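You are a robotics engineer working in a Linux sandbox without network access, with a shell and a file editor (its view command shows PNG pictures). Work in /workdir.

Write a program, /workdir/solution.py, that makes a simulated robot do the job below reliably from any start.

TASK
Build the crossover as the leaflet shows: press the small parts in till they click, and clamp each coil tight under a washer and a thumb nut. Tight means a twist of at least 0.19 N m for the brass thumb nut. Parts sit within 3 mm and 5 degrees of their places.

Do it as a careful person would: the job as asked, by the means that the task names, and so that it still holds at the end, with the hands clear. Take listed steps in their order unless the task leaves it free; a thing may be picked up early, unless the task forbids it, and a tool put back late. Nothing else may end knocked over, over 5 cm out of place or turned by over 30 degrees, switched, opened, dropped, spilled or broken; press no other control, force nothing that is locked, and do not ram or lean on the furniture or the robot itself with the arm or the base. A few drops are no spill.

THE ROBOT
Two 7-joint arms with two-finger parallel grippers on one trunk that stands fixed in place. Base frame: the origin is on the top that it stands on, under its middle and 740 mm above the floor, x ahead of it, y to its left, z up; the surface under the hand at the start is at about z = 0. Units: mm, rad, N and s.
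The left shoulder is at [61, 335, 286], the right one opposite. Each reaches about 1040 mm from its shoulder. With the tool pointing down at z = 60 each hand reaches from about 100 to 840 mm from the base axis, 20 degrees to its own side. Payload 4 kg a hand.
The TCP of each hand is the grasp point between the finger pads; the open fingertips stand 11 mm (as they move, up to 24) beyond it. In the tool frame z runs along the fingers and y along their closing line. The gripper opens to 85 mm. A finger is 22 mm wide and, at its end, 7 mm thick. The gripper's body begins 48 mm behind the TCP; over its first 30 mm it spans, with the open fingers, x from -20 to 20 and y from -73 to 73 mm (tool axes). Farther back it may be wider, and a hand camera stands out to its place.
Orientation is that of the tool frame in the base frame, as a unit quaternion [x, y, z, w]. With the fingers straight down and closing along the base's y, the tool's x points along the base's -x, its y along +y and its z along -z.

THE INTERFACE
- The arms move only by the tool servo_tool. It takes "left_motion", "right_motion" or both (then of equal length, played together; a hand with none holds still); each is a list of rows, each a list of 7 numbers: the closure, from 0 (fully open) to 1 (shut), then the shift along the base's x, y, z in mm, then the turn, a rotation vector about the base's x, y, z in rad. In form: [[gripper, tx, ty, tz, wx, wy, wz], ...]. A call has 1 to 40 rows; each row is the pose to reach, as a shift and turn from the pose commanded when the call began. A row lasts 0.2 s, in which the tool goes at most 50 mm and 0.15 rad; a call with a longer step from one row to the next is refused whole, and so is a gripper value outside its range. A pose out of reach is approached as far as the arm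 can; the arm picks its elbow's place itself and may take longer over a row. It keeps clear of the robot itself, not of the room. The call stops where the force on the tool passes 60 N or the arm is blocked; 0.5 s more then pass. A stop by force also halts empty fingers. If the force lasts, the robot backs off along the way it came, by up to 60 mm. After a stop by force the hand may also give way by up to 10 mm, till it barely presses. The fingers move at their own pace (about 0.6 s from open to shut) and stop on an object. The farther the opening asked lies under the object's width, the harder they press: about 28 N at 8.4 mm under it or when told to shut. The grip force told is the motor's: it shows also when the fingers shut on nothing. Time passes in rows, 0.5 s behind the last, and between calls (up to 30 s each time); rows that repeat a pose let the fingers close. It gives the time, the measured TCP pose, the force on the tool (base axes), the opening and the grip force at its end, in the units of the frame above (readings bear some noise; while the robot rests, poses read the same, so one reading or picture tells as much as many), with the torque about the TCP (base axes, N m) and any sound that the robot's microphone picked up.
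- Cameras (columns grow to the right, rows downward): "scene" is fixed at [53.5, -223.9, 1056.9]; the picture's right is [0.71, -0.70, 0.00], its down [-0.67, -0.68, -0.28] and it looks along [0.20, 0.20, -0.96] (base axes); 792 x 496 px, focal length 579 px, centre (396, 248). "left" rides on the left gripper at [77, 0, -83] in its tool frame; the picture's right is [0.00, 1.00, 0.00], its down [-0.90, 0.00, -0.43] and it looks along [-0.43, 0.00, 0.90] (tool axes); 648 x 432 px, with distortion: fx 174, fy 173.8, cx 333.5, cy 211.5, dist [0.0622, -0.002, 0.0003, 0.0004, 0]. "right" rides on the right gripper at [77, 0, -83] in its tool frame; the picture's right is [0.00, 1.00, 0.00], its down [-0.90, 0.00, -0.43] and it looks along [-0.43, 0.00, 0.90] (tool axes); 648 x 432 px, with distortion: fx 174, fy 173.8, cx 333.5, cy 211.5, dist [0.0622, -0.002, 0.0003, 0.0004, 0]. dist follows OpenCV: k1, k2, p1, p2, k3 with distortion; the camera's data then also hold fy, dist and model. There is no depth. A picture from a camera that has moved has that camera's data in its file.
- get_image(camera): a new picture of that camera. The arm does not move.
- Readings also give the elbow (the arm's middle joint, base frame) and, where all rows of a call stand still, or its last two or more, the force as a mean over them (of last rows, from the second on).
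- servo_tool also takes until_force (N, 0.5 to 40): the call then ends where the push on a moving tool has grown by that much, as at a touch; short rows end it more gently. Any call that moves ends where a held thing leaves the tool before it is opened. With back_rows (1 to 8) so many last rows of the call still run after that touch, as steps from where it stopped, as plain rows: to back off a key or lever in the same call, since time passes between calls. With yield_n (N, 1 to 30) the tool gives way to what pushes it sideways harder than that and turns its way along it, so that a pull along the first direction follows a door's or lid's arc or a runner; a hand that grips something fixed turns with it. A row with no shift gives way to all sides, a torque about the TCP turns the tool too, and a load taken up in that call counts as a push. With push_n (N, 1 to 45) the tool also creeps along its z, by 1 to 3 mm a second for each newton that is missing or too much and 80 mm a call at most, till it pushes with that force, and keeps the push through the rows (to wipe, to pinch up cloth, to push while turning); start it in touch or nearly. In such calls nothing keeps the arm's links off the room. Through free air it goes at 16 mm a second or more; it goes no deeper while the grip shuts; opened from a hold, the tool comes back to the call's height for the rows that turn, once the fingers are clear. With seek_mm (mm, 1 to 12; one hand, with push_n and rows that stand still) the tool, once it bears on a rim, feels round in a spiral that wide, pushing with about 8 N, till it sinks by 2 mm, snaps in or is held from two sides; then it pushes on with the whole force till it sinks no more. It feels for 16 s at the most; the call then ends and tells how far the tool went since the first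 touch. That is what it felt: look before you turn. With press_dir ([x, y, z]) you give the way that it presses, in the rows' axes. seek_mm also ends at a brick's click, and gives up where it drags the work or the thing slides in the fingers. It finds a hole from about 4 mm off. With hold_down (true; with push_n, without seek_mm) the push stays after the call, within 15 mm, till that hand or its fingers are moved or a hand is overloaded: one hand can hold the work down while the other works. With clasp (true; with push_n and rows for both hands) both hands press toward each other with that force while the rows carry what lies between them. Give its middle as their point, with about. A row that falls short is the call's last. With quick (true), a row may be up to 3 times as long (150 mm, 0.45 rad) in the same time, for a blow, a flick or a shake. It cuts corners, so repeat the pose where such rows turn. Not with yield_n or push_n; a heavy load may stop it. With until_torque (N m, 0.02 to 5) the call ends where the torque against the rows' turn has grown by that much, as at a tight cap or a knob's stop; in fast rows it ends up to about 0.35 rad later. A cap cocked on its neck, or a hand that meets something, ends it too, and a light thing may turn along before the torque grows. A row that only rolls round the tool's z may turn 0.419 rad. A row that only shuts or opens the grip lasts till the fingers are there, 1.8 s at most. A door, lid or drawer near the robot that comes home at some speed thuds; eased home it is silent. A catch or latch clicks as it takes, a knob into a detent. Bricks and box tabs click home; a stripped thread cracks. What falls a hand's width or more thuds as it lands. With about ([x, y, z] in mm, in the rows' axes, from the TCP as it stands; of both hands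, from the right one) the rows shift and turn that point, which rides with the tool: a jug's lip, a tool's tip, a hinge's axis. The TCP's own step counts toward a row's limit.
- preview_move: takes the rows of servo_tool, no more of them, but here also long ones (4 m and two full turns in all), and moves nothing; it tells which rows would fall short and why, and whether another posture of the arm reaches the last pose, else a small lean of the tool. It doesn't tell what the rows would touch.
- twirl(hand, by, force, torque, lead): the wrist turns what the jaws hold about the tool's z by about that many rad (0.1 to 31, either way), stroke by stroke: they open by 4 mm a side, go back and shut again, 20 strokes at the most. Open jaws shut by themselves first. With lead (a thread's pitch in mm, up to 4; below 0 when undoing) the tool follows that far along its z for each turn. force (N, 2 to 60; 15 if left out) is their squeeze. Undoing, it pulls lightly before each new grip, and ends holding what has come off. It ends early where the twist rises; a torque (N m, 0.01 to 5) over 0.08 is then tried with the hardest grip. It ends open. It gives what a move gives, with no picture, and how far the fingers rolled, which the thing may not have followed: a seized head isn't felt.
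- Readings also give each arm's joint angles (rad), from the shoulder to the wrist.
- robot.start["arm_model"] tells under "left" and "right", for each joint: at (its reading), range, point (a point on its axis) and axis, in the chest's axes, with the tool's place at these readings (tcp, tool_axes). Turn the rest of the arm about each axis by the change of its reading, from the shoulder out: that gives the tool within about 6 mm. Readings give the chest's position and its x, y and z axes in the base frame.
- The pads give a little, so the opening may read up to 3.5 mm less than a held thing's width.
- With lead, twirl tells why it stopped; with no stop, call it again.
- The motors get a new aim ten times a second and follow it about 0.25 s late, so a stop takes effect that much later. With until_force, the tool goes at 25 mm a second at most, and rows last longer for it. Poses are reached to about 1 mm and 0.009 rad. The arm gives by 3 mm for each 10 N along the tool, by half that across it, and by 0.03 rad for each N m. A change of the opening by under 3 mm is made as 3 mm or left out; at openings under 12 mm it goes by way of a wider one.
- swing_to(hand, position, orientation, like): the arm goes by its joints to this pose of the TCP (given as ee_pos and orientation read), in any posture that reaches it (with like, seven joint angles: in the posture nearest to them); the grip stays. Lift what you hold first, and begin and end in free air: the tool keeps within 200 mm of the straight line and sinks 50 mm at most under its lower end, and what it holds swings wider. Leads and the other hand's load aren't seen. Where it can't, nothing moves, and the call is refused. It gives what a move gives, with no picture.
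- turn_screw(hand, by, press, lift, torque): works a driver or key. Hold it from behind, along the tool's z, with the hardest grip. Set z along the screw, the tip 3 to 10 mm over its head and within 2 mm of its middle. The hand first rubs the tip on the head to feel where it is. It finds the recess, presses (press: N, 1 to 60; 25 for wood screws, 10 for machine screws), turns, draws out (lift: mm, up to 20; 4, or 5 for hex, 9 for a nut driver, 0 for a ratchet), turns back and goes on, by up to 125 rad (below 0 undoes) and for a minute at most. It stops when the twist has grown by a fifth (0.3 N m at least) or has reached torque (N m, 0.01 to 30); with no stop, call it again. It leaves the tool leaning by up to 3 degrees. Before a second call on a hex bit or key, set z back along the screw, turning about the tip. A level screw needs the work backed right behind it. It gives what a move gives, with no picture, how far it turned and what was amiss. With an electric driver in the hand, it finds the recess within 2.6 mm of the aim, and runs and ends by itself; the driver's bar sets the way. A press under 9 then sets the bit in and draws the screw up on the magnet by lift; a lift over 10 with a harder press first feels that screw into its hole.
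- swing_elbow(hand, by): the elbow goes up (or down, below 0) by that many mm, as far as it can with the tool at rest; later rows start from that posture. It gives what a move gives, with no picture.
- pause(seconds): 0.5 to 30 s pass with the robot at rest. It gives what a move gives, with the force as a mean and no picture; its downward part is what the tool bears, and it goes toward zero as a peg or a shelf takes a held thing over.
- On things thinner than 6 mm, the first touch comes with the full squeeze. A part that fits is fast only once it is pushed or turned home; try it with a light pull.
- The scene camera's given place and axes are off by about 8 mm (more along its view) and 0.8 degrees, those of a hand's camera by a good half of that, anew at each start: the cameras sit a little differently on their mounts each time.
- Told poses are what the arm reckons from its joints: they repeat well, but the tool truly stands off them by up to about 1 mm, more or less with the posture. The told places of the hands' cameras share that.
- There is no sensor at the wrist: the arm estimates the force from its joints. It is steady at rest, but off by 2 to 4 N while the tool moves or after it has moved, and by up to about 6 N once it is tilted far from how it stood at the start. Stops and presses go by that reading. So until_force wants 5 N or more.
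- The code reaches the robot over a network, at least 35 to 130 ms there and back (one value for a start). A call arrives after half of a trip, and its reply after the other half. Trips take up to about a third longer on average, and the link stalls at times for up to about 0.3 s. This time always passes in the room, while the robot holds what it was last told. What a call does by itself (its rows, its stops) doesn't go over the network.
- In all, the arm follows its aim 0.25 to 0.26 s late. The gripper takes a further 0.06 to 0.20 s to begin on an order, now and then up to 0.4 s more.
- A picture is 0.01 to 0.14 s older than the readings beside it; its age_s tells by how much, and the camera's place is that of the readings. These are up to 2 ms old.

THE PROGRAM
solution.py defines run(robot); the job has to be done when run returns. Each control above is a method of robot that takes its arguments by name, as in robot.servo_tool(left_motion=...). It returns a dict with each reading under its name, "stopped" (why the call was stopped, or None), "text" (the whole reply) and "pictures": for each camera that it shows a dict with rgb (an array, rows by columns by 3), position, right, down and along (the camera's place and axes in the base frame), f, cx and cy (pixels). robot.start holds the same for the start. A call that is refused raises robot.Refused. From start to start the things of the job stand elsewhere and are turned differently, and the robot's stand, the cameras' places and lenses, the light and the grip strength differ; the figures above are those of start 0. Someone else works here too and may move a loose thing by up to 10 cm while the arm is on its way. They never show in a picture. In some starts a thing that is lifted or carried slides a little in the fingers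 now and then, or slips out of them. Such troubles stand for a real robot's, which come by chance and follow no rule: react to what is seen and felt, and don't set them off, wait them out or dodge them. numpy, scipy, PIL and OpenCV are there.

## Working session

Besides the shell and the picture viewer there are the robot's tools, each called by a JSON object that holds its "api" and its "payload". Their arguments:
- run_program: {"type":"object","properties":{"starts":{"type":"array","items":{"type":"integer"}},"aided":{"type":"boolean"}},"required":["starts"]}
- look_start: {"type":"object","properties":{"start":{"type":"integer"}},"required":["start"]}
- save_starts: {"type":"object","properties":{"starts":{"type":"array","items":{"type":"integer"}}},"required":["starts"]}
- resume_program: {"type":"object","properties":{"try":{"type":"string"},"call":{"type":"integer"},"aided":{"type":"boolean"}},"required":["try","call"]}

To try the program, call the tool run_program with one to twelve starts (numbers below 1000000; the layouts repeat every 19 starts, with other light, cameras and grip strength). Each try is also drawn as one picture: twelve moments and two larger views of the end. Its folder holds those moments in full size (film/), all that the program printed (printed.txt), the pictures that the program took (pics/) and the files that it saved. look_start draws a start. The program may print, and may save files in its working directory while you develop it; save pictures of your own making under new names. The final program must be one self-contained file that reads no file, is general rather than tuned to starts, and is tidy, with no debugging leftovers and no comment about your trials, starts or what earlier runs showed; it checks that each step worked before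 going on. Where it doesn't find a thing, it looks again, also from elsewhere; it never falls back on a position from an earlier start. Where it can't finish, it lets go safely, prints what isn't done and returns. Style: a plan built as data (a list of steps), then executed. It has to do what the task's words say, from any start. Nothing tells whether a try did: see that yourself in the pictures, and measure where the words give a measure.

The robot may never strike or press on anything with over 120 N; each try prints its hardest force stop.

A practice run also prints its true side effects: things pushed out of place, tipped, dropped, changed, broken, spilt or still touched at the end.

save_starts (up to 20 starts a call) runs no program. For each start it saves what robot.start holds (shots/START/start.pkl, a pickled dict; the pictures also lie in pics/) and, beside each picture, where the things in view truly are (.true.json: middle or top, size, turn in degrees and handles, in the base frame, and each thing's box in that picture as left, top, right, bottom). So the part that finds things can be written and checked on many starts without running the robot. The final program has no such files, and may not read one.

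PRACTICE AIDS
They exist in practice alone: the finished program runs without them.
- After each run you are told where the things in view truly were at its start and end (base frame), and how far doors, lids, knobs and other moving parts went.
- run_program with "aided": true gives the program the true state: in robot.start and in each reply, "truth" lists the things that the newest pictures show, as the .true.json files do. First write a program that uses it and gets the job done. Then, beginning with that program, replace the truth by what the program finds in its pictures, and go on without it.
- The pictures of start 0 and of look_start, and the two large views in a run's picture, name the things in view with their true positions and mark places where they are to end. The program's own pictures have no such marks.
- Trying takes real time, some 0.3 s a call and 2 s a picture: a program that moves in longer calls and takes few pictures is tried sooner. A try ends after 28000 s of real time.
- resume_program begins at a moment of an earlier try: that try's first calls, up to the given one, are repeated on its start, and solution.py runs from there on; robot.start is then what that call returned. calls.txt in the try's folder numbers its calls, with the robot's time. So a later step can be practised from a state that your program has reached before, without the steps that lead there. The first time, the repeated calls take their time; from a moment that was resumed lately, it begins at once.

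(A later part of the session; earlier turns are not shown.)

```bash
cd /workdir && cat src/30_arm*
```

```text
# ---------------------------------------------------------------- the robot's model

FULL_OPENING = 85.0
FINGER_HALF = 11.0
CAMERA_MOUNT = frame((77, 0, -83), spin((0, -1, 0), 0.445) @ spin(UP, np.pi / 2))
ROBOT_SOLIDS = [column_solid(0, 0, 49, 70), box_solid(-130, 70, -29, 29, 93, 68), column_solid(-25, 0, 22, 1200),
                column_solid(60, 330, 48, 340), column_solid(60, -330, 48, 340)]


def fingertip(opening):
    """How far the fingertips stand beyond the TCP; they swing on a 57 mm link."""
    return np.sqrt(57.1 ** 2 - (opening / 2 - 4.9) ** 2) - 32.8


@functools.cache
def hand_balls(opening):
    """Balls that cover the fingers, the gripper, its camera and the wrist, in the tool frame."""
    tip, half = fingertip(opening), opening / 2
    knuckle, elbow = np.array([0, half + 21, tip - 48]), np.array([0, 50 + 0.25 * half, -64 - 0.5 * half])
    links = np.linspace(knuckle, elbow, 4)
    finger = np.vstack([
        with_radius(grid(np.linspace(-11, 11, 6), (half, half + 7), (tip, tip - 7)), 0),
        with_radius(grid((-6, 0, 6), [half + 6], (tip - 15, tip - 23, tip - 31)), 6),
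        with_radius(grid((-10, 10), [half + 8], [tip - 45]), 10),
        with_radius(np.vstack([links + (x, 0, 0) for x in (-5, 5)]), 11)])
    return np.vstack([
        finger, finger * (1, -1, 1, 1),
        with_radius(grid([0], (-25, 0, 25), [-70]), 23),
        with_radius(grid([0], [0], [-122]), 43),
        with_radius(grid([0], [0], (-160, -200, -240, -280, -310)), 49),
        with_radius(grid([-48], (-12, 12), (-87, -111)), 12),
        with_radius(grid((72, 88), (-11, 11), [-95]), 17),
        with_radius(grid([58], (-26, 0, 26), [-152]), 24)])


class Chain:
    """One arm's joints."""
    UPPER_ARM, FOREARM, WRIST = 421, 314, 309

    def __init__(self, start, hand):
        model = start["arm_model"][hand]
        chest = frame(start["chest position"], np.array(start["chest axes"]).T)
        self.zero = np.array(model["at"])
        self.low, self.high = np.array(model["range"]).T
        self.points = np.c_[apply(chest, model["point"]), np.ones(7)]
        self.axes = unit(np.array(model["axis"]) @ chest[:3, :3].T)
        self.twists = np.zeros((7, 4, 4))
        self.twists[:, :3, :3] = np.cross(np.eye(3), self.axes[:, None])
        self.twists[:, :3, 3] = np.cross(self.points[:, :3], self.axes)
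        self.tool = chest @ frame(model["tcp"], np.array(model["tool_axes"]).T)
        self.shoulder = np.r_[self.points[0, :2], self.points[1, 2]]

    def forward(self, angles):
        """The tool frame, the joints' places and the joints' axes."""
        turns = (angles - self.zero)[:, None, None]
        links = np.eye(4) + np.sin(turns) * self.twists + (1 - np.cos(turns)) * (self.twists @ self.twists)
        links = np.array(list(itertools.accumulate(links, np.matmul)))
        places = (links @ self.points[..., None])[:, :3, 0]
        return links[-1] @ self.tool, places, (links[:, :3, :3] @ self.axes[..., None])[..., 0]

    def allows(self, angles):
        """Whether the joints keep off their limits, and the elbow and the wrist aren't straight."""
        inside = (angles > self.low + 0.06) & (angles < self.high - 0.06)
        return inside.all() and angles[3] > 0.35 and abs(angles[5]) > 0.12

    def reach(self, angles, target):
        """The angles for a nearby tool frame, with the least joint motion; None if there are none."""
        for _ in range(8):
            tool, places, axes = self.forward(angles)
            miss = np.concatenate([(target[:3, 3] - tool[:3, 3]) / 300, turn_between(tool[:3, :3], target[:3, :3])])
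            if np.abs(miss).max() < 0.004:
                return angles if self.allows(angles) else None
            jacobian = np.hstack([np.cross(axes, tool[:3, 3] - places) / 300, axes])
            change = jacobian @ np.linalg.solve(jacobian.T @ jacobian + 1e-5 * np.eye(6), miss)
            if np.abs(change).max() > 0.5:
                return None
            angles = angles + change
        return None

    def rough_postures(self, pose):
        """Nearly the angles for a pose with the elbow on top, the wrist either way round."""
        tool = tool_frame(pose)
        way = tool[:3, 3] - self.WRIST * tool[:3, 2] - self.shoulder
        span, upper, fore = np.linalg.norm(way), self.UPPER_ARM, self.FOREARM
        if not 262 < span < 722:
            return []
        lean = np.arccos(way[2] / span) - np.arccos((upper ** 2 + span ** 2 - fore ** 2) / (2 * upper * span))
        bend = np.arccos((span ** 2 - upper ** 2 - fore ** 2) / (2 * upper * fore))
        arm = [heading(way) * self.axes[0, 2], lean, 0, bend]
        straight, _, axes = self.forward(np.r_[arm, 0, 0, 0])
        basis = np.array([np.cross(axes[5], axes[4]), axes[5], axes[4]])
        turn = basis @ tool[:3, :3] @ straight[:3, :3].T @ basis.T
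        twist, roll = heading(turn[:, 2]), np.arctan2(turn[2, 1], -turn[2, 0]) * np.sign(axes[4] @ axes[6])
        flex = np.arccos(np.clip(turn[2, 2], -1, 1))
        return [np.r_[arm, wrap(twist + flip), flex * np.cos(flip), wrap(roll + flip)] for flip in (0, np.pi)]

    def postures(self, pose):
        found = [self.reach(angles, tool_frame(pose)) for angles in self.rough_postures(pose)
                 if self.allows(angles) and abs(angles[4]) < 2.3]
        return [angles for angles in found if angles is not None]

    def upright(self, like, radius, height):
        """The posture with the fingers down at this radius and height, its first and last joints as given."""
        angles = self.rough_postures(np.r_[self.shoulder[:2] + (radius, 0), height, 0, 0, 0])[0]
        return np.r_[like[0], angles[1:6], like[6]]

    def link_balls(self, places):
        """Balls along the upper arm's outer half and the forearm."""
        shares = np.linspace(0, 1, 5)[:, None]
        return with_radius(np.vstack([places[a] + shares * (places[b] - places[a]) for a, b in ((2, 3), (3, 5))]), 62)

    def balls(self, angles):
        """Balls that cover the arm and its hand."""
        tool, places, _ = self.forward(angles)
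        hand = [[0, 0, -20, 65], [0, 0, -70, 78], [50, 0, -110, 65], *hand_balls(0)[hand_balls(0)[:, 3] > 40]]
        return np.vstack([self.link_balls(places), moved_balls(np.array(hand), tool)])
```

```bash
cd /workdir && cat src/40_vision* src/50_hand*
```

```text
# ---------------------------------------------------------------- pictures

# Chroma is log(blue / green) + i log(red / green), less the bench's. Hues: direction from grey, reach, least strength.
GREY = 0.15 - 0.11j
HUES = {"blue": (-0.75, 0.4, 0.15), "green": (-2.3, 0.14, 0.25), "yellow": (3.0, 0.2, 0.27),
        "brass": (2.92, 0.24, 0.22), "orange": (2.38, 0.17, 0.35), "red": (1.66, 0.25, 0.2)}


class View:
    """A hand camera's picture, with the tool frame at which it was taken."""

    def __init__(self, picture, tcp, opening, mount, bench):
        self.rgb = np.ascontiguousarray(picture["rgb"], np.uint8)
        told = Rotation.from_matrix(np.array([picture[k] for k in ("right", "down", "along")]).T)
        self.tool = frame(tcp, told.as_matrix() @ CAMERA_MOUNT[:3, :3].T)
        self.opening, self.mount, self.bench = opening, mount, bench
        self.focal = np.array([picture["f"], picture.get("fy", picture["f"])])
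        self.centre = np.array([picture["cx"], picture["cy"]]) - 0.5
        self.dist = np.array(picture.get("dist", np.zeros(5)), float)

    @property
    def eye(self):
        return (self.tool @ self.mount)[:3, 3]

    def project(self, points):
        local = apply(inverse(self.tool @ self.mount), points)
        depth = np.maximum(local[..., 2], 1e-3)
        x, y = local[..., 0] / depth, local[..., 1] / depth
        k1, k2, p1, p2, k3 = self.dist
        r2 = np.minimum(x * x + y * y, 10)
        gain = 1 + r2 * (k1 + r2 * (k2 + r2 * k3))
        bent = [x * gain + 2 * p1 * x * y + p2 * (r2 + 2 * x * x),
                y * gain + 2 * p2 * x * y + p1 * (r2 + 2 * y * y)]
        return np.clip(np.stack(bent, axis=-1) * self.focal + self.centre, -5000, 5000)

    def sample(self, pixels, image=None):
        """The picture's values at a two-dimensional array of pixels."""
        image = self.rgb if image is None else image
        return cv2.remap(image, pixels.astype(np.float32), None, cv2.INTER_LINEAR).astype(np.float32)

    def share_of(self, colour, pixels):
        return self.sample(pixels, self.colours[colour]) / 255

    def colours(self):
        """How much each pixel has of each colour, up to 255; the bench's tan serves as the white balance."""
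        logs = np.log(self.rgb + np.float32(3))
        light = logs.mean(axis=2)
        logs = cv2.GaussianBlur(logs, (0, 0), 0.6) - np.log(self.bench + 3, dtype=np.float32)
        chroma = logs[..., 2] - logs[..., 1] + 1j * (logs[..., 0] - logs[..., 1])
        strength, hue = np.abs(chroma - GREY), np.angle(chroma - GREY)
        maps = {name: ramp(strength, least, least + 0.15) * ramp(np.abs(wrap(hue - middle)), reach + 0.12, reach)
                for name, (middle, reach, least) in HUES.items()}
        lighter = light - cv2.medianBlur((light * 40).astype(np.uint8), 61) / np.float32(40)
        maps["plain"] = ramp(np.abs(chroma), 0.06, 0.12) * ramp(strength, 0.25, 0.16)
        maps["white"] = maps["plain"] * ramp(lighter, 0.05, 0.25)
        maps["coil"] = np.maximum(maps["orange"], maps["plain"] - maps["white"])
        for name, reach in (("blue", 9), ("yellow", 9), ("red", 9), ("brass", 25)):
            near = cv2.dilate(cv2.blur(maps[name], (3, 3)), np.ones((reach, reach), np.uint8))
            maps[name] = np.maximum(maps[name], np.minimum(near, maps["white"]))  # glare and lettering
        return {name: (255 * values).round().astype(np.uint8) for name, values in maps.items()}

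    def open_mask(self):
        """1 where the hand itself doesn't block the view."""
        mask = np.ones(self.rgb.shape[:2], np.uint8)
        mask[:3] = mask[-3:] = mask[:, :3] = mask[:, -3:] = 0
        tip, half = fingertip(self.opening), self.opening / 2
        pieces = [grid((-22, 22), (-75, 75), (-48, -80))]
        for side in (-1, 1):
            pad = grid((-12, 12), (half - 0.7, half + 8), (tip + 1, tip - 38))
            knuckle = grid((-14, 14), (half + 2, half + 29), (tip - 35, tip - 52))
            links = np.vstack([knuckle, grid((-21, 21), (5, 75), [-60])])
            pieces += [piece * (1, side, 1) for piece in (pad, np.vstack([pad[::2] + (0, 3, 0), knuckle]), links)]
        for piece in pieces:
            hull = cv2.convexHull(self.project(apply(self.tool, piece)).round().astype(np.int32))
            cv2.fillConvexPoly(mask, hull, 0)
        return mask


def plan_points(origin, x_range, y_range, z, step):
    """A level grid of points in a frame, rows along y."""
    x, y = np.meshgrid(np.arange(*x_range, step), np.arange(*y_range, step))
    return apply(origin, np.dstack([x, y, np.full(x.shape, z)]))


def peak(values):
    """The index of the highest value of each row, between samples too."""
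    rows = np.arange(len(values))
    index = np.clip(values.argmax(axis=1), 1, values.shape[1] - 2)
    before, top, after = (values[rows, index + k] for k in (-1, 0, 1))
    return index + np.clip(0.5 * (after - before) / np.maximum(2 * top - before - after, 1e-6), -1, 1)


def find_board(views):
    """The rough frame of the green board, its front toward the robot; None if it isn't seen."""
    step = 4
    points = plan_points(np.eye(4), (-100, 900), (-600, 600), BOARD_TOP, step)
    green = np.zeros(points.shape[:2], np.float32)
    for view in views:
        red, middle, blue = np.moveaxis(view.rgb.astype(np.float32), 2, 0)
        score = np.clip(((middle - np.maximum(red, blue)) / (middle + 20) - 0.04) / 0.1, 0, 1)
        green = np.maximum(green, view.sample(view.project(points), score))
    patch = plan_points(np.eye(4), (-180, 181), (-180, 181), 0, step)
    best = (0.45, None)
    for yaw in np.radians(np.arange(0, 180, 1.5)):
        outside = (np.abs(patch @ spin(UP, yaw))[..., :2] - BOARD_HALF).max(axis=2)
        inner, rim = outside < 0, (outside >= 0) & (outside < 24)
        score = cv2.filter2D(green, -1, (inner / inner.sum() - rim / rim.sum()).astype(np.float32))
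        if score.max() > best[0]:
            middle = points.reshape(-1, 3)[score.argmax()]
            away = middle @ level(yaw + np.pi / 2) > 0
            best = (score.max(), level_frame(*middle[:2], 0, yaw if away else yaw + np.pi))
    return best[1]


def board_lines():
    """Points on the board's white rings and pale rim, with their normals and weights."""
    circle = ring(1, 0, 60)
    points = [circle * radius + (x, y, BOARD_TOP) for x, y, radius in PRINTED_RINGS]
    normals = [circle, circle]
    along = np.linspace(-0.97, 0.97, 30)[:, None]
    for normal in ring(1, 0, 4):
        points.append((normal + along * np.cross(UP, normal)) * (*BOARD_HALF, 0) + BOARD_TOP * UP)
        normals.append(np.tile(normal, (len(along), 1)))
    return np.vstack(points), np.vstack(normals), np.repeat([1.0, 0.5], 120)


def match_lines(view, board):
    """The board's frame in this view alone, by trying shifts and turns round the given one."""
    points = board_lines()[0]
    bright = cv2.morphologyEx(view.rgb.min(axis=2), cv2.MORPH_TOPHAT, np.ones((7, 7), np.uint8)) * view.open_mask
    response = cv2.GaussianBlur(np.minimum(bright, 60).astype(np.float32), (0, 0), 1.2)
    for span, step in ((20, 2.5), (3, 1)):
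        steps, tries = np.arange(-span, span + 0.1, step), []
        for yaw, z in grid(steps[::2] / 300, steps):
            turned, shifts = board @ level_frame(0, 0, 0, yaw), grid(steps, steps, [z])
            score = view.sample(view.project(apply(turned, points) + shifts[:, None]), response).mean(axis=1)
            tries.append((score.max(), frame(shifts[score.argmax()]) @ turned))
        board = max(tries, key=lambda t: t[0])[1]
    return board


def measure_lines(view, board, reach):
    """Where the board's lines lie in the picture: their indices, pixels and pixel normals."""
    points, normals, _ = board_lines()
    pixels = view.project(apply(board, points))
    along = view.project(apply(board, points + 0.2 * np.cross(UP, normals))) - pixels
    along /= np.linalg.norm(along, axis=1, keepdims=True) + 1e-9
    across = along[:, ::-1] * (1, -1)
    offsets = np.arange(-reach - 3, reach + 3.1, 0.25)
    line = pixels[:, None] + across[:, None] * offsets[:, None]
    grey = view.rgb.min(axis=2).astype(np.float32)
    profile = sum(view.sample(line + k * along[:, None], grey) for k in (-1, 0, 1)) / 3
    profile = cv2.GaussianBlur(profile, (13, 1), 2.0)
    before, middle, after = profile[:, :-24], profile[:, 12:-12], profile[:, 24:]
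    index = peak(middle - (before + after) / 2)
    height = (middle - np.maximum(before, after))[np.arange(len(index)), index.round().astype(int)]
    found = pixels + across * (index * 0.25 - reach)[:, None]
    good = (height > 14) & (np.abs(index * 0.25 - reach) < reach - 0.2)
    good &= view.sample(line, view.open_mask).all(axis=1)
    return np.flatnonzero(good), found[good], across[good]


def line_misses(view, board, lines):
    points, _, weights = board_lines()
    index, pixels, across = lines
    return ((view.project(apply(board, points[index])) - pixels) * across).sum(axis=1) * weights[index]


def calibrate(views, board):
    """Fits a camera's mount and the board's frame to its views; None if they don't agree."""
    seen = [match_lines(view, board) for view in views]
    spread = np.array([6, 6, 8, 0.01, 0.01, 0.01, 50, 50, 0.7, 0.2])

    def unpack(x):
        for view in views:
            view.mount = CAMERA_MOUNT @ nudge(x[:6])
        return board @ level_frame(*x[6:])

    def misses(x):
        fitted = unpack(x)
        return np.concatenate([line_misses(view, fitted, found) for view, found in zip(views, lines)])

    x = np.zeros(10)
    for reach in (3, 2.5, 2):
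        lines = [measure_lines(view, guess, reach) for view, guess in zip(views, seen)]
        if sum(len(index) for index, _, _ in lines) < 40 * len(views):
            return None
        for loss in ("soft_l1", "cauchy"):
            x = least_squares(lambda x: np.r_[misses(x), x / spread], x, loss=loss, f_scale=0.5, x_scale=spread).x
        seen = [unpack(x)] * len(views)
    return (views[0].mount, seen[0]) if np.median(np.abs(misses(x))) < 0.45 else None

# ---------------------------------------------------------------- driving a hand

HOVER = 36
SWING_STAGE = np.array([1.2, 1.2, 1.2, 1.2, 1.6, 1.2, 3.2])


class Failure(Exception):
    """The job can't go on."""


class Trouble(Failure):
    """Something didn't work this time; the step may be tried again."""


class Refusal(Trouble):
    """The robot refused a call, and nothing moved."""


class Hand:
    """One arm with its gripper and camera. The rig holds the newest readings."""

    def __init__(self, rig, name):
        self.rig, self.name = rig, name
        self.side = 1 if name == "left" else -1
        self.chain = Chain(rig.readings, name)
        self.aim_opening(self.opening)
        self.aim = self.tool  # the frame from which the next rows count
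        self.mount = CAMERA_MOUNT
        self.bench = None    # the bench's colour as its camera sees it
        self.board = None    # the board's frame as this arm reckons it
        self.part = None     # what it holds
        self.held = None     # that part's frame in the tool frame
        self.origin = None   # and where it was taken from
        self.berth = None    # its posture while the other hand works

    def reading(self, what):
        return self.rig.readings[f"{self.name}_{what}"]

    @property
    def tool(self):
        return frame(self.reading("ee_pos"), Rotation.from_quat(self.reading("orientation")).as_matrix())

    @property
    def pose(self):
        return tool_pose(self.tool)

    @property
    def angles(self):
        return np.array(self.reading("joint angles"))

    @property
    def opening(self):
        return self.reading("grip_width")

    @property
    def other(self):
        return next(hand for hand in self.rig.hands if hand is not self)

    @property
    def parked(self):
        return self.berth is not None and np.linalg.norm(self.tool - self.chain.forward(self.berth)[0]) < 15

    def give_up_part(self):
        """Notes that the held part is about where the hand had it last, and gives it."""
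        part, self.part = self.part, None
        part.place, part.doubted = self.tool @ self.held, True
        return part

    def look(self):
        picture = self.rig.robot.get_image(camera=self.name)["pictures"][self.name]
        return View(picture, self.tool[:3, 3], self.opening, self.mount, self.bench)

    def call(self, control, target=None, **arguments):
        """Calls a control that moves this hand; rows count from its target, or from where it stopped."""
        reply = self.rig.call(control, **arguments)
        self.aim = self.tool if reply["stopped"] or target is None else target
        if self.part and self.opening < min(self.part.kind.size) - 4:
            part = self.give_up_part()
            part.place[2, 3] = 0
            raise Trouble(f"the {part.kind.name} slipped out of the fingers")
        return reply

    def servo(self, poses, **options):
        targets = [tool_frame(pose) for pose in poses]
        rows = [[self.closure, *(target[:3, 3] - self.aim[:3, 3]).tolist(),
                 *turn_between(self.aim[:3, :3], target[:3, :3]).tolist()] for target in targets]
        return self.call("servo_tool", targets[-1], **{f"{self.name}_motion": rows}, **options)

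    def rows_to(self, pose, step):
        start = tool_pose(self.aim)
        poses = between([start, facing_like(pose, start)], step)
        return [poses[first:first + 20] for first in range(0, len(poses), 20)]

    def check(self, reply):
        if reply["stopped"]:
            raise Trouble(f"the {self.name} hand stopped: {reply['stopped']}")

    def go(self, pose, step=22.0):
        """Goes straight to a pose through free air."""
        for _ in range(3):
            for poses in self.rows_to(pose, step):
                self.check(self.servo(poses))
            if np.linalg.norm(self.pose[:3] - pose[:3]) < 1.3:
                return
            self.aim = self.tool
        if np.linalg.norm(self.pose[:3] - pose[:3]) > 4:
            raise Trouble(f"the {self.name} hand fell short")

    def swing(self, angles, tool=None):
        """Goes by the joints to a posture, in stages that keep it on the straight line between the angles."""
        count = 1 + int(np.abs((angles - self.angles) / SWING_STAGE).max())
        stages = np.linspace(self.angles, angles, 1 + count)[1:]
        targets = [self.chain.forward(stage)[0] for stage in stages]
        targets[-1] = targets[-1] if tool is None else tool
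        for stage, target in zip(stages, targets):
            try:
                reply = self.call("swing_to", target, hand=self.name, position=target[:3, 3].tolist(),
                                  orientation=Rotation.from_matrix(target[:3, :3]).as_quat().tolist(),
                                  like=stage.tolist())
            except Refusal:
                for step in np.linspace(self.angles, stage, 7)[1:-1]:
                    self.go(tool_pose(self.chain.forward(step)[0]))
                self.go(tool_pose(target))
            else:
                self.check(reply)

    def drive(self, route, opening=None):
        """Follows a route; an empty hand may take another opening once it has risen."""
        if route.rise[2] > self.pose[2] + 1:
            self.go(route.rise)
        if opening is not None:
            self.set_opening(opening)
        for angles in route.postures[:-1]:
            self.swing(angles)
        self.swing(route.postures[-1], tool_frame(route.above))
        if route.goal[2] < route.above[2] - 1:
            self.go(route.goal)

    def feel_to(self, pose, force=10, step=4.0):
        """Goes down to a nearby pose but stops at a touch, and then doesn't press; tells whether it touched."""
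        if any(self.servo(poses, until_force=force)["stopped"] for poses in self.rows_to(pose, step)):
            return True
        held_up = self.pose[2] > pose[2] + 2
        if held_up:
            self.servo([self.pose])
        return held_up

    def aim_opening(self, opening):
        """Sets the opening that the next rows ask for."""
        self.closure = float(np.clip(1 - opening / FULL_OPENING, 0, 1))

    def set_opening(self, opening):
        self.aim_opening(opening)
        self.servo([tool_pose(self.aim)])

    def grips(self, width):
        """Shuts the fingers, and tells whether they stopped on something of this width."""
        self.set_opening(0)
        return -3.6 < self.opening - width < 1.6

    def rise(self, by=HOVER):
        for poses in self.rows_to(raised(self.pose, by), 12.0):
            self.check(self.servo(poses))


class Rig:
    def __init__(self, robot):
        self.robot, self.readings = robot, robot.start
        self.clicked = False  # whether a part was heard to click since this was last cleared
        self.hands = [Hand(self, name) for name in ("left", "right")]

    def call(self, control, **arguments):
        try:
            self.readings = getattr(self.robot, control)(**arguments)
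        except self.robot.Refused as refusal:
            raise Refusal(f"{control} was refused: {refusal}") from None
        self.clicked |= any(word in str(self.readings.get("heard")) for word in ("snap", "click"))
        return self.readings
```

```bash
cd /workdir && cat src/55_world* src/57_parts*
```

```text
# ---------------------------------------------------------------- the bench and its parts

PART_NORMALS = np.vstack([ALL_ROUND, spin(UP, np.pi / 8).dot(ring(1, 0, 8).T).T])


class Part:
    def __init__(self, kind, place):
        self.kind, self.place = kind, place
        self.fitting = None   # where it is fitted, once it is
        self.doubted = False  # whether the last look at its place didn't show it

    @property
    def middle(self):
        return self.place[:3, 3]

    def solid(self):
        return moved_solid(solid_round(outer_points(self.kind), PART_NORMALS), self.place)


def part_balls(kind):
    points = outer_points(kind)
    points = points if kind.shape == "block" else points[::3]
    return np.vstack([with_radius(points, 0), with_radius(points * (0, 1, 1), 0), [0, 0, 0, min(kind.size) / 2]])


def leaflet_points(leaflet, half=LEAFLET_HALF):
    return apply(leaflet, [(x, y, z) for x in (-half, half) for y, z in LEAFLET_PROFILE])


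def fitting_solid(step):
    (x, y, _), top = step.seat, FITTING_TOPS[step.fitting]
    if step.kind.shape == "disc":
        return column_solid(x, y, 3.5, top)
    length, width = np.array(step.kind.size[:2]) / 2 + (4 if step.kind.shape == "tube" else 0)
    return box_solid(x - length, x + length, y - width, y + width, top)


class World:
    """What is known of the bench. Till the leaflet is measured, it gets all the room it may take."""

    def __init__(self, board):
        self.board, self.parts = board, []
        self.leaflet, self.leaflet_half = board @ frame((0, 195, 0)), LEAFLET_HALF + 100
        self.fixed = ROBOT_SOLIDS + [moved_solid(box_solid(*box), board) for box in BENCH_BOXES]
        self.fittings = {step.fitting: moved_solid(fitting_solid(step), board) for step in PLAN}

    def loose(self, kind=None):
        return [part for part in self.parts if part.fitting is None and kind in (None, part.kind)]

    def missing(self):
        return Counter(step.kind for step in PLAN) - Counter(part.kind for part in self.parts)

    def furniture(self):
        face = (0, LEAFLET_PROFILE[0][1] - LEAFLET_PROFILE[1][1], LEAFLET_PROFILE[1][0] - LEAFLET_PROFILE[0][0])
        normals = np.vstack([ALL_ROUND, grid((-200, 0, 200), [0], [0]) + face]) @ self.leaflet[:3, :3].T
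        return self.fixed + [solid_round(leaflet_points(self.leaflet, self.leaflet_half), normals)]

    def solids(self, without=None, fitting=""):
        """Everything but the bench top; a part, or a fitting with what is on it, may be left out."""
        return (self.furniture() + [solid for name, solid in self.fittings.items() if name != fitting]
                + [part.solid() for part in self.parts if part is not without and part.fitting != fitting])

    def support(self, points):
        """The height of the bench, or of the board or plate on it, under each point."""
        x, y, _ = np.moveaxis(apply(inverse(self.board), points), -1, 0)
        return np.max([top * ((x0 < x) & (x < x1) & (y0 < y) & (y < y1)) for x0, x1, y0, y1, top in BENCH_BOXES[:7]],
                      axis=0)

# ---------------------------------------------------------------- finding the parts

Sighting = namedtuple("Sighting", "score kind place")
PLAN_STEP = 2.5
STILL_THERE, SEEN = 0.3, 0.4  # the scores that confirm a known part and add a new one
DOUBTED, UNSEEN = 0.42, 1.5  # the scores of a known part that isn't confirmed, and of one out of view
ODD = 0.12  # what it costs a sighting to lie in an unusual way


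def bench_colour(views, board):
    points = apply(board, np.vstack([grid(range(-260, -150, 6), range(-150, 60, 6), [0]),
                                     grid(range(-150, 260, 6), range(-200, -125, 6), [0])]))
    samples = []
    for view in views:
        pixels = view.project(points)[None]
        samples.append(view.sample(pixels)[view.sample(pixels, view.open_mask) > 0])
    samples = np.vstack(samples) + 1
    return np.median(samples / samples[:, 1:2], axis=0) * np.median(samples[:, 1])


def plan_view(views, points, names, hidden=None, widest=1.05):
    """Some colour maps at a grid of points, blended from the views that see them most steeply."""
    total, weights = np.zeros((*points.shape[:2], len(names)), np.float32), np.full(points.shape[:2], 1e-6)
    for view in views:
        steepness = unit(view.eye - points)[..., 2]
        inside = steepness > np.cos(widest)
        if not inside.any():
            continue
        window = np.ix_(inside.any(axis=1), inside.any(axis=0))
        pixels = view.project(points[window])
        weight = view.sample(pixels, view.open_mask) * (inside * steepness ** 6)[window]
        if hidden:
            some = points[window][::4, ::4]
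            free = hidden.in_sight(view.eye, some.reshape(-1, 3) + 5 * UP).reshape(some.shape[:2])
            weight *= cv2.resize(free.astype(np.float32), weight.shape[::-1]) > 0.99
        total[window] += np.dstack([view.share_of(name, pixels) * weight for name in names])
        weights[window] += weight
    return dict(zip(names, np.moveaxis(total / weights[..., None].astype(np.float32), 2, 0)))


def match_shape(plan, reach, outside, yaws):
    """For each point of a plan view, how well a shape stands out from its rim there, and at which yaw."""
    cells = np.ceil(reach / PLAN_STEP + 4) * PLAN_STEP
    patch = plan_points(np.eye(4), (-cells, cells + 1), (-cells, cells + 1), 0, PLAN_STEP)
    scores = []
    for yaw in yaws:
        distance = outside(patch @ spin(UP, yaw))
        inner, rim = distance < 0, (distance > 2) & (distance < 9)
        scores.append(cv2.filter2D(plan, -1, (inner / inner.sum() - rim / rim.sum()).astype(np.float32)))
    return np.max(scores, axis=0), np.asarray(yaws)[np.argmax(scores, axis=0)]


def find_leaflet(world, views):
    """The frame of the standing leaflet, from the white margin along its foot; None if it isn't seen."""
    def outside(points):
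        return np.where(points[..., 1] > 10, 99, np.maximum(np.abs(points[..., 0]) - LEAFLET_HALF, -points[..., 1]))

    points = plan_points(world.board, (-400, 400), (92, 270), 0, PLAN_STEP)
    plan = plan_view(views, points, ["plain"], widest=1.25)["plain"]
    scores, yaws = match_shape(plan, LEAFLET_HALF, outside, np.arange(-0.3, 0.3, 0.01))
    best = np.unravel_index(scores.argmax(), scores.shape)
    foot = frame(points[best], world.board[:3, :3] @ spin(UP, yaws[best]))
    return foot @ frame((0, -LEAFLET_PROFILE[0][0] - 4, 0)) if scores[best] > 0.3 else None


def prism_edges(corners, low, high):
    """Rows for points on an upright prism's edges: place, stretch of edge, and the normals of the two faces."""
    sides = np.roll(corners, -1, axis=0) - corners
    normals = unit(np.cross(sides, UP))
    lines = [(corner + z * UP, side, normal, up * UP)
             for corner, side, normal in zip(corners, sides, normals) for z, up in ((low, -1), (high, 1))]
    lines += [(corner + low * UP, (high - low) * UP, before, after)
              for corner, before, after in zip(corners, np.roll(normals, 1, axis=0), normals)]
    rows = []
    for start, stretch, *faces in lines:
        count = int(np.ceil(np.linalg.norm(stretch) / 3))
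        rows += [(start + stretch * (k + 0.5) / count, stretch / count, *faces) for k in range(count)]
    return np.array(rows)


@functools.cache
def part_edges(kind):
    x, y, z = np.array(kind.size) / 2
    if kind.shape == "block":
        return prism_edges(np.array([(-x, -y, 0), (x, -y, 0), (x, y, 0), (-x, y, 0)]), -z, z)
    if kind.shape == "tube":
        bands = [(point * y + side * (x - FUSE_CAP) * UP, np.cross(UP, point) * 2, point, point)
                 for point in ring(1, 0, 24) for side in (-1, 1) if kind == FUSE]
        return np.array([*prism_edges(ring(y, 0, 24), -x, x), *bands])[..., ::-1]
    hole = [(point * HOLE_RADIUS + side * z * UP, np.cross(UP, point) * 4, side * UP, side * UP)
            for point in ring(1, 0, 16) for side in (-1, 1)]
    return np.vstack([prism_edges(ring(x, 0, 40), -z + NUT_HUB * (kind == NUT), z), hole])


def visible_lines(kind, eye):
    """What an eye in a part's frame sees of it: points, their stretches, ways outward and kinds of line."""
    points, stretches, first, second = np.moveaxis(part_edges(kind), 1, 0)
    facing = [((eye - points) * face).sum(axis=1) > 0 for face in (first, second)]
    outline = facing[0] ^ facing[1]
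    shown = outline | facing[0] & facing[1] & (np.abs((first * second).sum(axis=1) - 0.75) > 0.245)
    lines = [points[shown], stretches[shown], (first + second)[shown], np.where(outline, "outline", "crease")[shown]]
    if kind.pitch:
        pins = np.vstack([pin_points(kind, out) for out in (2.5, 4, 5.5, 7)])
        pins = pins[Obstacles([solid_round(body_points(kind) * 1.1, ALL_ROUND)]).in_sight(eye, pins)]
        more = [pins, np.tile(3 * UP, (len(pins), 1)), pins * (1, 0, 0), np.full(len(pins), "pin")]
        lines = [np.concatenate(pair) for pair in zip(lines, more)]
    return lines


def line_evidence(view, kind, place, moves, reach):
    """For each line of a part in a view: its weight, how it shifts with the moves, and the evidence across it."""
    points, stretches, outward, sorts = visible_lines(kind, apply(inverse(place), view.eye))
    pixels = view.project(apply(place, points))
    along = 10 * (view.project(apply(place, points + stretches / 10)) - pixels)
    lengths = np.linalg.norm(along, axis=1) + 1e-6
    along /= lengths[:, None]
    across = along[:, ::-1] * (1, -1)
    across *= np.sign(((view.project(apply(place, points + outward / 10)) - pixels) * across).sum(axis=1))[:, None]
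    shifts = np.array([10 * ((view.project(apply(place @ nudge(move / 10), points)) - pixels) * across).sum(axis=1)
                       for move in moves])
    span = int(4 * reach * np.abs(shifts).sum(axis=0).max().clip(0, 40)) + 16
    line = pixels[:, None] + across[:, None] * np.arange(-span, span + 1)[:, None] / 4
    shade = np.sqrt(sum(view.sample(line + k * along[:, None]) for k in (-0.8, 0, 0.8)) / 3)
    shade = cv2.GaussianBlur(shade, (9, 1), 1.5)
    colour = view.share_of(kind.colour, line)

    def beside(values, by):
        return np.roll(values, by, axis=1), np.roll(values, -by, axis=1)

    step = np.linalg.norm(np.subtract(*beside(shade, 2)), axis=2)
    step = step / (step + 1.0)
    evidence = 2 * (step - cv2.GaussianBlur(step, (33, 1), 8))
    inside, outside = beside(cv2.blur(colour, (9, 1)), 6)
    evidence += 0.7 * (inside - outside) * (sorts == "outline")[:, None]
    ridge = np.linalg.norm(np.median([np.zeros_like(shade)] + [shade - side for side in beside(shade, 7)], axis=0), axis=2)
    evidence = np.where((sorts == "pin")[:, None], 3 * ridge / (ridge + 0.6) - 1, evidence)
    clear = cv2.erode(view.sample(line, view.open_mask), np.ones((1, 13), np.uint8))
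    return lengths * clear[:, span], shifts, evidence * clear


def fit_part(views, kind, place, moves, stiffness=0.0):
    """Moves a part, by up to these moves in its own frame, till its lines match; gives the score and the place."""
    moves = np.array(moves, float)
    tries = grid(*[np.linspace(-1, 1, {1: 21, 2: 15, 3: 11, 4: 7}.get(len(moves), 5))] * len(moves))
    moved, score = np.zeros(len(moves)), 0.0
    for reach in (1, 0.3, 0.1):
        total, weight = np.zeros(len(tries)), 1e-6
        for view in views:
            weights, shifts, evidence = line_evidence(view, kind, place, moves, reach)
            index = np.clip(4 * reach * tries @ shifts + evidence.shape[1] / 2, 0, evidence.shape[1] - 1).astype(int)
            total += evidence[np.arange(len(weights)), index] @ weights
            weight += weights.sum()
        best = np.argmax(total / weight - stiffness * np.linalg.norm(moved + reach * tries, axis=1))
        moved, score = moved + reach * tries[best], total[best] / weight
        place = place @ nudge(reach * tries[best] @ moves)
    return score, place


def round_axis(kind):
    return {"tube": np.array([1.0, 0, 0]), "disc": UP, "block": np.zeros(3)}[kind.shape]


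def moves_of(kind, axes, shifts, turns):
    """Shifts along and turns about these axes in a part's frame, without those that wouldn't show."""
    moves = [np.r_[by * axis, 0, 0, 0] for axis, by in zip(axes, shifts) if by]
    return moves + [np.r_[0, 0, 0, by * axis] for axis, by in zip(axes, turns) if by and abs(axis @ round_axis(kind)) < 0.9]


def best_views(views, kind, place, hidden):
    """The few views that show a part at this place best."""
    corners, ranked = apply(place, body_points(kind)), []
    for view in views:
        way = view.eye - place[:3, 3]
        share, detail = view.sample(view.project(corners)[None], view.open_mask).mean(), way[2] / (way @ way)
        central = -unit(way) @ (view.tool @ view.mount)[:3, 2] > 0.6
        if central and share > 0.6 and detail > 1 / 650 and hidden.in_sight(view.eye, place[None, :3, 3] + 8 * UP)[0]:
            ranked.append((share ** 3 * detail, view))
    ranked.sort(key=lambda pair: -pair[0])
    return [view for rank, view in ranked[:3] if rank > 0.3 * ranked[0][0]]


def lying_turns(kind):
    """The ways in which a part can lie, each with the turns that keep its outline, the usual way first."""
    quarter, half = spin((1, 0, 0), np.pi / 2), spin(UP, np.pi)
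    on_end = spin((0, 1, 0), np.pi / 2)
    ways = {"tube": [[np.eye(3)], [on_end]], "disc": [[np.eye(3)], [quarter]],
            "block": [[quarter, half @ quarter], [quarter @ quarter], [on_end, half @ on_end]]}[kind.shape]
    return [turns for turns in ways if np.abs(turns[0][2]) @ kind.size < 2.5 * min(kind.size)]


def guesses(world, views, hidden):
    """Where the plan view shows something of a part's colour and outline: kinds with rough places."""
    ground = plan_points(world.board, WORK_AREA[:2], WORK_AREA[2:], 0, PLAN_STEP)
    ground[..., 2] = world.support(ground)
    names = sorted({step.kind.colour for step in PLAN})
    plans = {z: plan_view(views, ground + z * UP, names, hidden) for z in (10, 22)}
    for kind in dict.fromkeys(step.kind for step in PLAN):
        for turns in lying_turns(kind):
            half = np.abs(turns[0]) @ kind.size / 2
            circle = abs(turns[0][2] @ round_axis(kind)) > 0.9

            def outside(points):
                return np.linalg.norm(points, axis=2) - half[0] if circle else (np.abs(points) - half)[..., :2].max(axis=2)

            plan = plans[10 if half[2] < 10 else 22][kind.colour]
            scores, yaws = match_shape(plan, np.hypot(*half[:2]), outside, [0] if circle else np.arange(12) * np.pi / 12)
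            peaks = (scores > 0.35) & (scores == cv2.dilate(scores, np.ones((11, 11), np.uint8)))
            for point, yaw in zip(ground[peaks], yaws[peaks]):
                for turn in turns:
                    yield kind, frame(point + half[2] * UP, world.board[:3, :3] @ spin(UP, yaw) @ turn)


def fit_lying(views, kind, place, height):
    """Fits a part that lies as given, but with its lowest corner at this height."""
    place = frame(UP * (height - apply(place, body_points(kind))[:, 2].min())) @ place
    return fit_part(views, kind, place, moves_of(kind, place[:3, :3], (6, 6, 0), (0, 0, 0.2)))[1]


def fit_leaning(views, kind, place, height):
    """Fits a part that has one end or side up on something, and its lowest corner at this height."""
    for _ in range(2):
        moves = moves_of(kind, place[:3, :3], (5, 5, 0), (0, 0, 0)) + moves_of(kind, np.eye(3), (0, 0, 0), [0.3] * 3)
        place = fit_part(views, kind, place, moves)[1]
        ray = place[:3, 3] - views[0].eye
        place = frame(ray / ray[2] * (height - apply(place, body_points(kind))[:, 2].min())) @ place
    return place


def rate(views, kind, place):
    """How surely a part lies there. The views may disagree by the little that the arms misjudge."""
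    moves = moves_of(kind, place[:3, :3], (2, 2, 0), (0, 0, 0))
    score = np.average([fit_part([view], kind, place, moves)[0] for view in views], weights=(3, 2, 1)[:len(views)])
    usual = abs(place[2, :3] @ lying_turns(kind)[0][0][2]) > 0.985
    return score - ODD * (not (usual or kind.shape == "tube" and abs(place[2, 0]) < 0.15))


def sight_at(world, views, kind, place, hidden):
    """The best fit of a part that lies near a rough place; None if no view shows that place."""
    views = best_views(views, kind, place, hidden)
    if not views:
        return None
    heights = set(world.support(apply(place, body_points(kind))))
    places = [fit_lying(views, kind, place, height) for height in heights]
    if len(heights) > 1 or np.all(np.abs(apply(inverse(world.board), place[:3, 3])[:2]) < BOARD_HALF):
        places.append(fit_leaning(views, kind, frame(5 * UP) @ places[0], min(heights)))
    return max((Sighting(rate(views, kind, place), kind, place) for place in places), key=lambda seen: seen.score)


def overlaps(part, others):
    core = with_radius(apply(part.place, part_balls(part.kind)[:, :3] * 0.6), 0)
    return any(np.linalg.norm(other.middle - part.middle) < 60 and Obstacles([other.solid()]).clearance(core) < 0
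               for other in others)


def best_reading(found, kinds):
    """From scored parts that may overlap, those that together explain the most, at most one for each wanted kind."""
    sites = []
    for score, part in sorted(found, key=lambda pair: -pair[0]):
        site = next((site for site in sites if overlaps(part, [site[0][1]])), None)
        if site is None:
            sites.append(site := [])
        site.append((score, part))
    # A fuse's outline also fits on a resistor, but not the other way round.
    sites = [[pair for pair in site if pair[1].kind != FUSE or all(part.kind != RESISTOR for _, part in site)]
             for site in sites]
    table = [[next((pair for pair in site if pair[1].kind == kind), (0, None)) for site in sites] for kind in kinds]
    gains = np.array([[max(0, score - 0.2) for score, _ in row] for row in table]).reshape(len(kinds), len(sites))
    return [table[row][column][1] for row, column in zip(*linear_sum_assignment(-gains)) if gains[row, column]]


def update_parts(world, views):
    """Takes in what these views show: known parts are followed or put in doubt, and new ones are added."""
    fitted = [part for part in world.parts if part.fitting]
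    hidden = Obstacles(world.furniture() + [part.solid() for part in fitted])

    def in_the_open(place):
        return hidden.clearance(np.r_[place[:3, 3], 0][None]) > 2

    found = []
    for part in world.loose():
        seen = sight_at(world, views, part.kind, part.place, hidden)
        if seen is None:
            found.append((DOUBTED if part.doubted else UNSEEN, part))
        elif seen.score > STILL_THERE:
            part.place, part.doubted = seen.place, False
            found.append((seen.score + 0.04, part))
        else:
            part.doubted = True
            found.append((DOUBTED, part))
    for kind, place in guesses(world, views, hidden):
        seen = in_the_open(place) and sight_at(world, views, kind, place, hidden)
        if seen and seen.score > SEEN and in_the_open(seen.place):
            found.append((seen.score, Part(kind, seen.place)))
    world.parts = fitted
    world.parts = fitted + best_reading(found, list(world.missing().elements()))


def measure_carried(view, kind, held):
    """A carried part's frame in the fingers, which is new only where the picture clearly shows that it has slid.
    The picture gives the line of sight to the part, which has most likely come to that line by sinking."""
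    place = view.tool @ held
    across = unit(np.cross(view.tool[:3, 1], place[:3, 3] - view.eye))
    way = across * (1, 1, 10)
    sinking = np.r_[place[:3, :3].T @ unit(way) * -np.sign(way[2]), 0, 0, 0]
    firm = fit_part([view], kind, place, [0.8 * sinking])[0]
    score, slid = fit_part([view], kind, place @ nudge(4 * sinking), [2.4 * sinking])
    return inverse(view.tool) @ slid if score > firm + 0.15 else held
```

```bash
cd /workdir && cat src/60_plan*
```

```text
# ---------------------------------------------------------------- planning

# A route rises straight to a pose, swings through some postures to above its goal and comes straight down.
Route = namedtuple("Route", "rise postures above goal arrival")
Grasp = namedtuple("Grasp", "pose held width opening rank")
Move = namedtuple("Move", "hand part grasp route rest")   # rest: where it is laid down first, if at all
SWING_LEVEL = 72
DETOURS = [(380, 170), (300, 230), (480, 200), (300, 340), (420, 340)]   # radius and height
LEVERS = np.array([600, 600, 300, 500, 300, 330, 90])
GRASP_TILTS = (0, -0.3, 0.3, -0.6, 0.6, -0.8, 0.75, -0.92, -1.04)
GRASP_SHIFTS = (0, 4, -4, 7.5, -7.5)
RESTING_TILTS = (-1.1, 0.8)
BENCH_TOP = np.array([[0.0, 0.0, 1.0, 0.0]])


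class Space:
    """The room that one hand has among some obstacles, with a given opening and load."""

    def __init__(self, hand, obstacles, opening, kind=None, held=None):
        self.hand, self.obstacles = hand, obstacles
        self.balls = hand_balls(opening)
        if kind is not None:
            self.balls = np.vstack([self.balls, moved_balls(part_balls(kind), held)])

    def gap(self, pose):
        return self.obstacles.clearance(moved_balls(self.balls, tool_frame(pose)))

    def follow(self, angles, start, end, margin):
        """The angles after a straight move; None if the arm can't make it or comes too near something."""
        chain = self.hand.chain
        for pose in between([start, end]):
            angles = chain.reach(angles, tool_frame(pose))
            if angles is None or self.gap(pose) < margin:
                return None
        return angles if self.obstacles.clearance(chain.link_balls(chain.forward(angles)[1])) > 10 else None

    def posture_gap(self, angles):
        tool, places, _ = self.hand.chain.forward(angles)
        return self.obstacles.clearance(np.vstack([moved_balls(self.balls, tool), self.hand.chain.link_balls(places)]))

    def can_swing(self, start, end):
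        """Whether the straight line between two postures keeps clear and doesn't dip."""
        margin = min(16, self.posture_gap(start) - 1.5, self.posture_gap(end) - 1.5)
        line = np.linspace(start, end, 3 + int(np.abs(end - start) @ LEVERS / 30))
        heights = [self.hand.chain.forward(angles)[0][2, 3] for angles in (start, end, *line[2::5])]
        return (margin > 2 and min(heights) > min(heights[:2]) - 25
                and all(self.posture_gap(angles) > margin for angles in (*line[4::8], *line)))

    def aloft(self, pose):
        """Poses near this one from which a swing may begin: with the hand and its load above all parts, if it can be."""
        balls = moved_balls(self.balls, tool_frame(pose))
        up = max(0, SWING_LEVEL - (balls[:, 2] - balls[:, 3]).min())
        return [raised(pose, up), backed(pose, up / np.cos(pose[4])), raised(pose, up + 50), backed(pose, 50), pose]

    def ways(self, start, end):
        """Postures to go through between two others, the shortest ways first."""
        yield [end]
        middle = (start + end) / 2
        for stops in ([middle], [start, end], [start], [end], [start, np.r_[middle[:6], start[6]], end],
                      [start, np.r_[middle[:6], start[6]], np.r_[middle[:6], end[6]], end]):
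            for radius, height in DETOURS:
                yield [self.hand.chain.upright(stop, radius, height) for stop in stops] + [end]

    def endings(self, goal, onward):
        """The poses and postures from which the hand can come straight to a goal, and go on from there."""
        for above in self.aloft(goal):
            found = []
            for angles in self.hand.chain.postures(above):
                after = self.follow(angles, above, goal, min(4, self.gap(goal) - 1))
                if after is not None and onward(after) is not None:
                    found.append((above, angles, after))
            if found:
                return found
        return []

    def route(self, start, angles, goal, onward=lambda angles: angles, endings=None):
        """A free way from a pose and its angles to a goal; None if there is none."""
        endings = sorted(endings or self.endings(goal, onward), key=lambda end: np.abs(end[1] - angles).sum())
        for (above, end, arrival), rise in itertools.product(endings, self.aloft(start)):
            first = angles if np.allclose(rise, start) else self.follow(angles, start, rise, min(4, self.gap(start) - 1))
            for postures in self.ways(first, end) if first is not None else ():
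                if all(self.can_swing(*leg) for leg in zip([first] + postures, postures)):
                    return Route(rise, postures, above, goal, arrival)
        return None


def in_reach(hand, pose):
    return any(map(hand.chain.allows, hand.chain.rough_postures(pose)))


def grip_lines(kind):
    """Where the jaws may close on a part: the line and its middle in the part's frame, the width and a cost."""
    middle = np.zeros(3)
    if kind.shape == "disc":
        return [(line, middle, kind.size[0], 0) for line in ring(1, 0, 16)[:8]] + [(UP, middle, kind.size[2], 0)]
    lines = [(line, middle, width, 0) for line, width in zip(np.eye(3), kind.size)]
    if 0 < kind.pitch < 2 * FINGER_HALF:
        lines[2] = (UP, -UP * PIN_LENGTH / 2, kind.size[2] + PIN_LENGTH, 3)
    return lines


def grasp_poses(part):
    """Each way to set the pads on a part as it lies: the tool's pose, the part's width and a cost."""
    kind, rotation = part.kind, part.place[:3, :3]
    heights = apply(part.place, body_points(kind))[:, 2]
    lowest = heights.min() + 1.8
    axis = rotation @ round_axis(kind)
    for line, middle, width, cost in grip_lines(kind):
        closing, middle = rotation @ line, apply(part.place, middle)
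        if abs(closing[2]) > 0.45:
            continue
        curved = axis.any() and abs(axis[2]) < 0.7 and abs(axis @ closing) < 0.5
        if curved:
            lows = [middle[2] - kind.size[1] / 2 + kind.grip]
        else:
            lows = [max(lowest, heights.max() - min(kind.size) + kind.grip), middle[2] + 1]
        for sign, tilt, low in itertools.product((1, -1), GRASP_TILTS, lows):
            if low > heights.max() - 4.5 or kind.pitch and line[2] and abs(tilt) > 0.6:
                continue
            pose = np.array([0, 0, 0, heading(sign * closing) - np.pi / 2, tilt, np.arcsin(sign * closing[2])])
            tips = grid((-FINGER_HALF, FINGER_HALF), (-width / 2, width / 2), [fingertip(width)])
            tips = apply(tool_frame(pose), tips)
            pose[:2] = (middle - tips.mean(axis=0) + level(pose[3]) * FINGER_HALF * np.cos(tilt) * tilt)[:2]
            pose[2] = max(low - curved * 2 * FINGER_HALF * abs(np.sin(tilt)), lowest) - tips[:, 2].min()
            yield pose, width, cost + 2 * (low > lows[0]) + abs(tilt) * (2 if curved else 1)


def grasp_gap(hand, obstacles, pose, width, opening):
    """The room round the hand as it comes down open and as it shuts."""
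    gaps = [Space(hand, obstacles, opening).gap(raised(pose, up)) for up in (0, HOVER / 2, HOVER)]
    return min(gaps + [Space(hand, obstacles, width).gap(pose)])


def centred(held, planned):
    """A part's frame in the hand once the jaws have squared it and drawn it to their middle."""
    turn = turn_between(planned[:3, :3], held[:3, :3])[1]
    return frame((held[0, 3], planned[1, 3], held[2, 3]), spin((0, 1, 0), turn) @ planned[:3, :3])


def tool_poses_at(place, kind, held, tilts):
    """The tool's poses that bring a held part to a place, with the hand level and tilted within limits."""
    poses = []
    for symmetry in symmetries(kind):
        tool = place @ symmetry @ inverse(held)
        if tool[2, 2] < -0.3 and abs(tool[2, 1]) < 0.06:
            poses.append(tool_pose(tool))
    return [pose for pose in poses if tilts[0] <= pose[4] <= tilts[1]]


def seat_poses(step, board, held):
    if step.kind.shape == "tube" and abs(held[1, 0]) > 0.5 or step.kind.pitch and abs(held[1, 2]) > 0.5:
        return []
    tilts = (-0.1, 0.72) if step.kind.pitch else (-0.07, 0.07)
    return tool_poses_at(board @ frame(step.seat), step.kind, held, tilts)


def seat_hover(step):
    """How far over its seat a part clears the fitting."""
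    lowest = step.seat[2] + outer_points(step.kind)[:, 2].min()
    return FITTING_TOPS[step.fitting] + 7 - lowest


def resting_place(kind, x, y, yaw):
    if kind.shape == "block":
        return level_frame(x, y, kind.size[1] / 2, yaw) @ frame((0, 0, 0), spin((1, 0, 0), np.pi / 2))
    return level_frame(x, y, kind.size[2] / 2, yaw)


class Planner:
    """Chooses the hand, the grasp and, for a part that lies awkwardly, a better place to lay it."""

    def __init__(self, rig, world):
        self.rig, self.world = rig, world

    def obstacles(self, hand, without=None, fitting="", more=(BENCH_TOP,)):
        """The other arm counts at its berth, since it goes there first."""
        return Obstacles(self.world.solids(without, fitting) + list(more), hand.other.chain.balls(hand.other.berth))

    def grasps(self, hand, part, without, wanted):
        """The wanted grasps that are in reach and have room, the best first."""
        obstacles, found = self.obstacles(hand, without, more=()), []
        for middle, width, cost in grasp_poses(part):
            balls = moved_balls(hand_balls(width), tool_frame(middle))
            if (balls[:, 2] - balls[:, 3] * 1.1).min() < 1 or not in_reach(hand, middle):
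                continue
            for aside in GRASP_SHIFTS:
                pose = np.r_[middle[:3] + aside * np.cos(middle[4]) * level(middle[3]), middle[3:]]
                held = inverse(tool_frame(pose)) @ part.place
                if not wanted(held):
                    break
                gap, play = max((min(grasp_gap(hand, obstacles, pose, width, width + play), play / 2), play)
                                for play in (14, 10, 7, 5))
                if gap > 1.2:
                    rank = min(gap, 5) - cost - 0.25 * abs(aside) - 0.1 * abs(wrap(pose[3] - hand.pose[3]))
                    found.append(Grasp(pose, held, width, width + play, rank))
                if gap > 4 or gap < -9:
                    break
        return sorted(found, key=lambda grasp: -grasp.rank)

    def delivery(self, hand, part, held, width, start, angles, goals, hover, fitting=""):
        """The first goal to which the held part can be carried and lowered, with the route to above it."""
        carrying = Space(hand, self.obstacles(hand, part), width, part.kind, held)
        leaving = Space(hand, self.obstacles(hand, part, fitting), width + 8)

        def effort(goal):
            return min((np.abs(end - angles).sum() + 1.2 * abs(end[6]) for end in hand.chain.rough_postures(goal)
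                        if hand.chain.allows(end)), default=np.inf)

        for goal in sorted(goals, key=effort):
            over = raised(goal, hover)
            if in_reach(hand, goal) and min(leaving.gap(goal), carrying.gap(over) - 2) > 1:
                route = carrying.route(start, angles, over, lambda end: leaving.follow(end, over, raised(goal, -1), -1))
                if route:
                    return goal, route
        return None

    def approach(self, hand, part, without, grasp):
        """The route to the hover pose of a grasp that the arm can come down to; None if there is none."""
        space = Space(hand, self.obstacles(hand, without, more=(part.solid(), BENCH_TOP)), grasp.opening)
        hover = raised(grasp.pose, HOVER)
        return space.route(hand.pose, hand.angles, hover, lambda end: space.follow(end, hover, grasp.pose, -np.inf))

    def hands_for(self, point):
        return sorted(self.rig.hands, key=lambda hand: 60 * hand.parked - hand.side * point[1])

    def direct_move(self, step, part, without, least_rank, tries=4):
        for hand in self.hands_for(part.middle):
            def goals(held):
                return [pose for pose in seat_poses(step, hand.board, held) if in_reach(hand, pose)]

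            for grasp in self.grasps(hand, part, without, goals)[:tries]:
                route = grasp.rank >= least_rank and self.approach(hand, part, without, grasp)
                if route and self.delivery(hand, without, grasp.held, grasp.width, route.goal, route.arrival,
                                           goals(grasp.held), seat_hover(step), step.fitting):
                    return Move(hand, part, grasp, route, None)
        return None

    def free_places(self, kind, near, without):
        """Places on the bare bench with room round them, the nearest first."""
        spots = apply(self.world.board, grid(np.arange(-360, 361, 40), np.arange(-330, 91, 40), [12]))
        obstacles = Obstacles(self.world.solids(without))
        spots = [spot for spot in spots if obstacles.clearance(np.r_[spot, 0][None]) > kind.size[0] / 2 + 24]
        spots.sort(key=lambda spot: np.linalg.norm((spot - near[:3])[:2]) + 0.5 * np.linalg.norm(spot - (220, 0, 0)))
        yaws = {"disc": 1, "tube": 2, "block": 12}[kind.shape]
        turn = np.pi / 2 if kind.shape == "tube" else np.pi / 6
        return [resting_place(kind, *spot[:2], k * turn) for spot in spots for k in range(yaws)]

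    def resting_move(self, step, part):
        grasps = [(hand, grasp) for hand in self.hands_for(part.middle)
                  for grasp in self.grasps(hand, part, part, lambda held: True)]
        grasps.sort(key=lambda pair: -pair[1].rank)
        places = self.free_places(part.kind, part.middle, part)

        @functools.cache
        def good(index):
            return self.direct_move(step, Part(part.kind, places[index]), part, 3, tries=2) is not None

        routes = ((hand, grasp, self.approach(hand, part, part, grasp)) for hand, grasp in grasps)
        for hand, grasp, route in itertools.islice((entry for entry in routes if entry[2]), 10):
            for index, place in enumerate(places):
                goals = [goal for goal in tool_poses_at(place, part.kind, grasp.held, RESTING_TILTS) if in_reach(hand, goal)]
                if goals and good(index) and self.delivery(hand, part, grasp.held, grasp.width, route.goal,
                                                           route.arrival, goals, HOVER):
                    return Move(hand, part, grasp, route, place)
        return None

    def choose(self, step):
        parts = sorted(self.world.loose(step.kind),
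                       key=lambda part: np.linalg.norm(part.middle - apply(self.world.board, step.seat)))
        ways = [lambda part: self.direct_move(step, part, part, 1.5),
                lambda part: self.resting_move(step, part),
                lambda part: self.direct_move(step, part, part, -5)]
        for way, part in itertools.product(ways, parts):
            move = way(part)
            if move:
                return move
        return None
```

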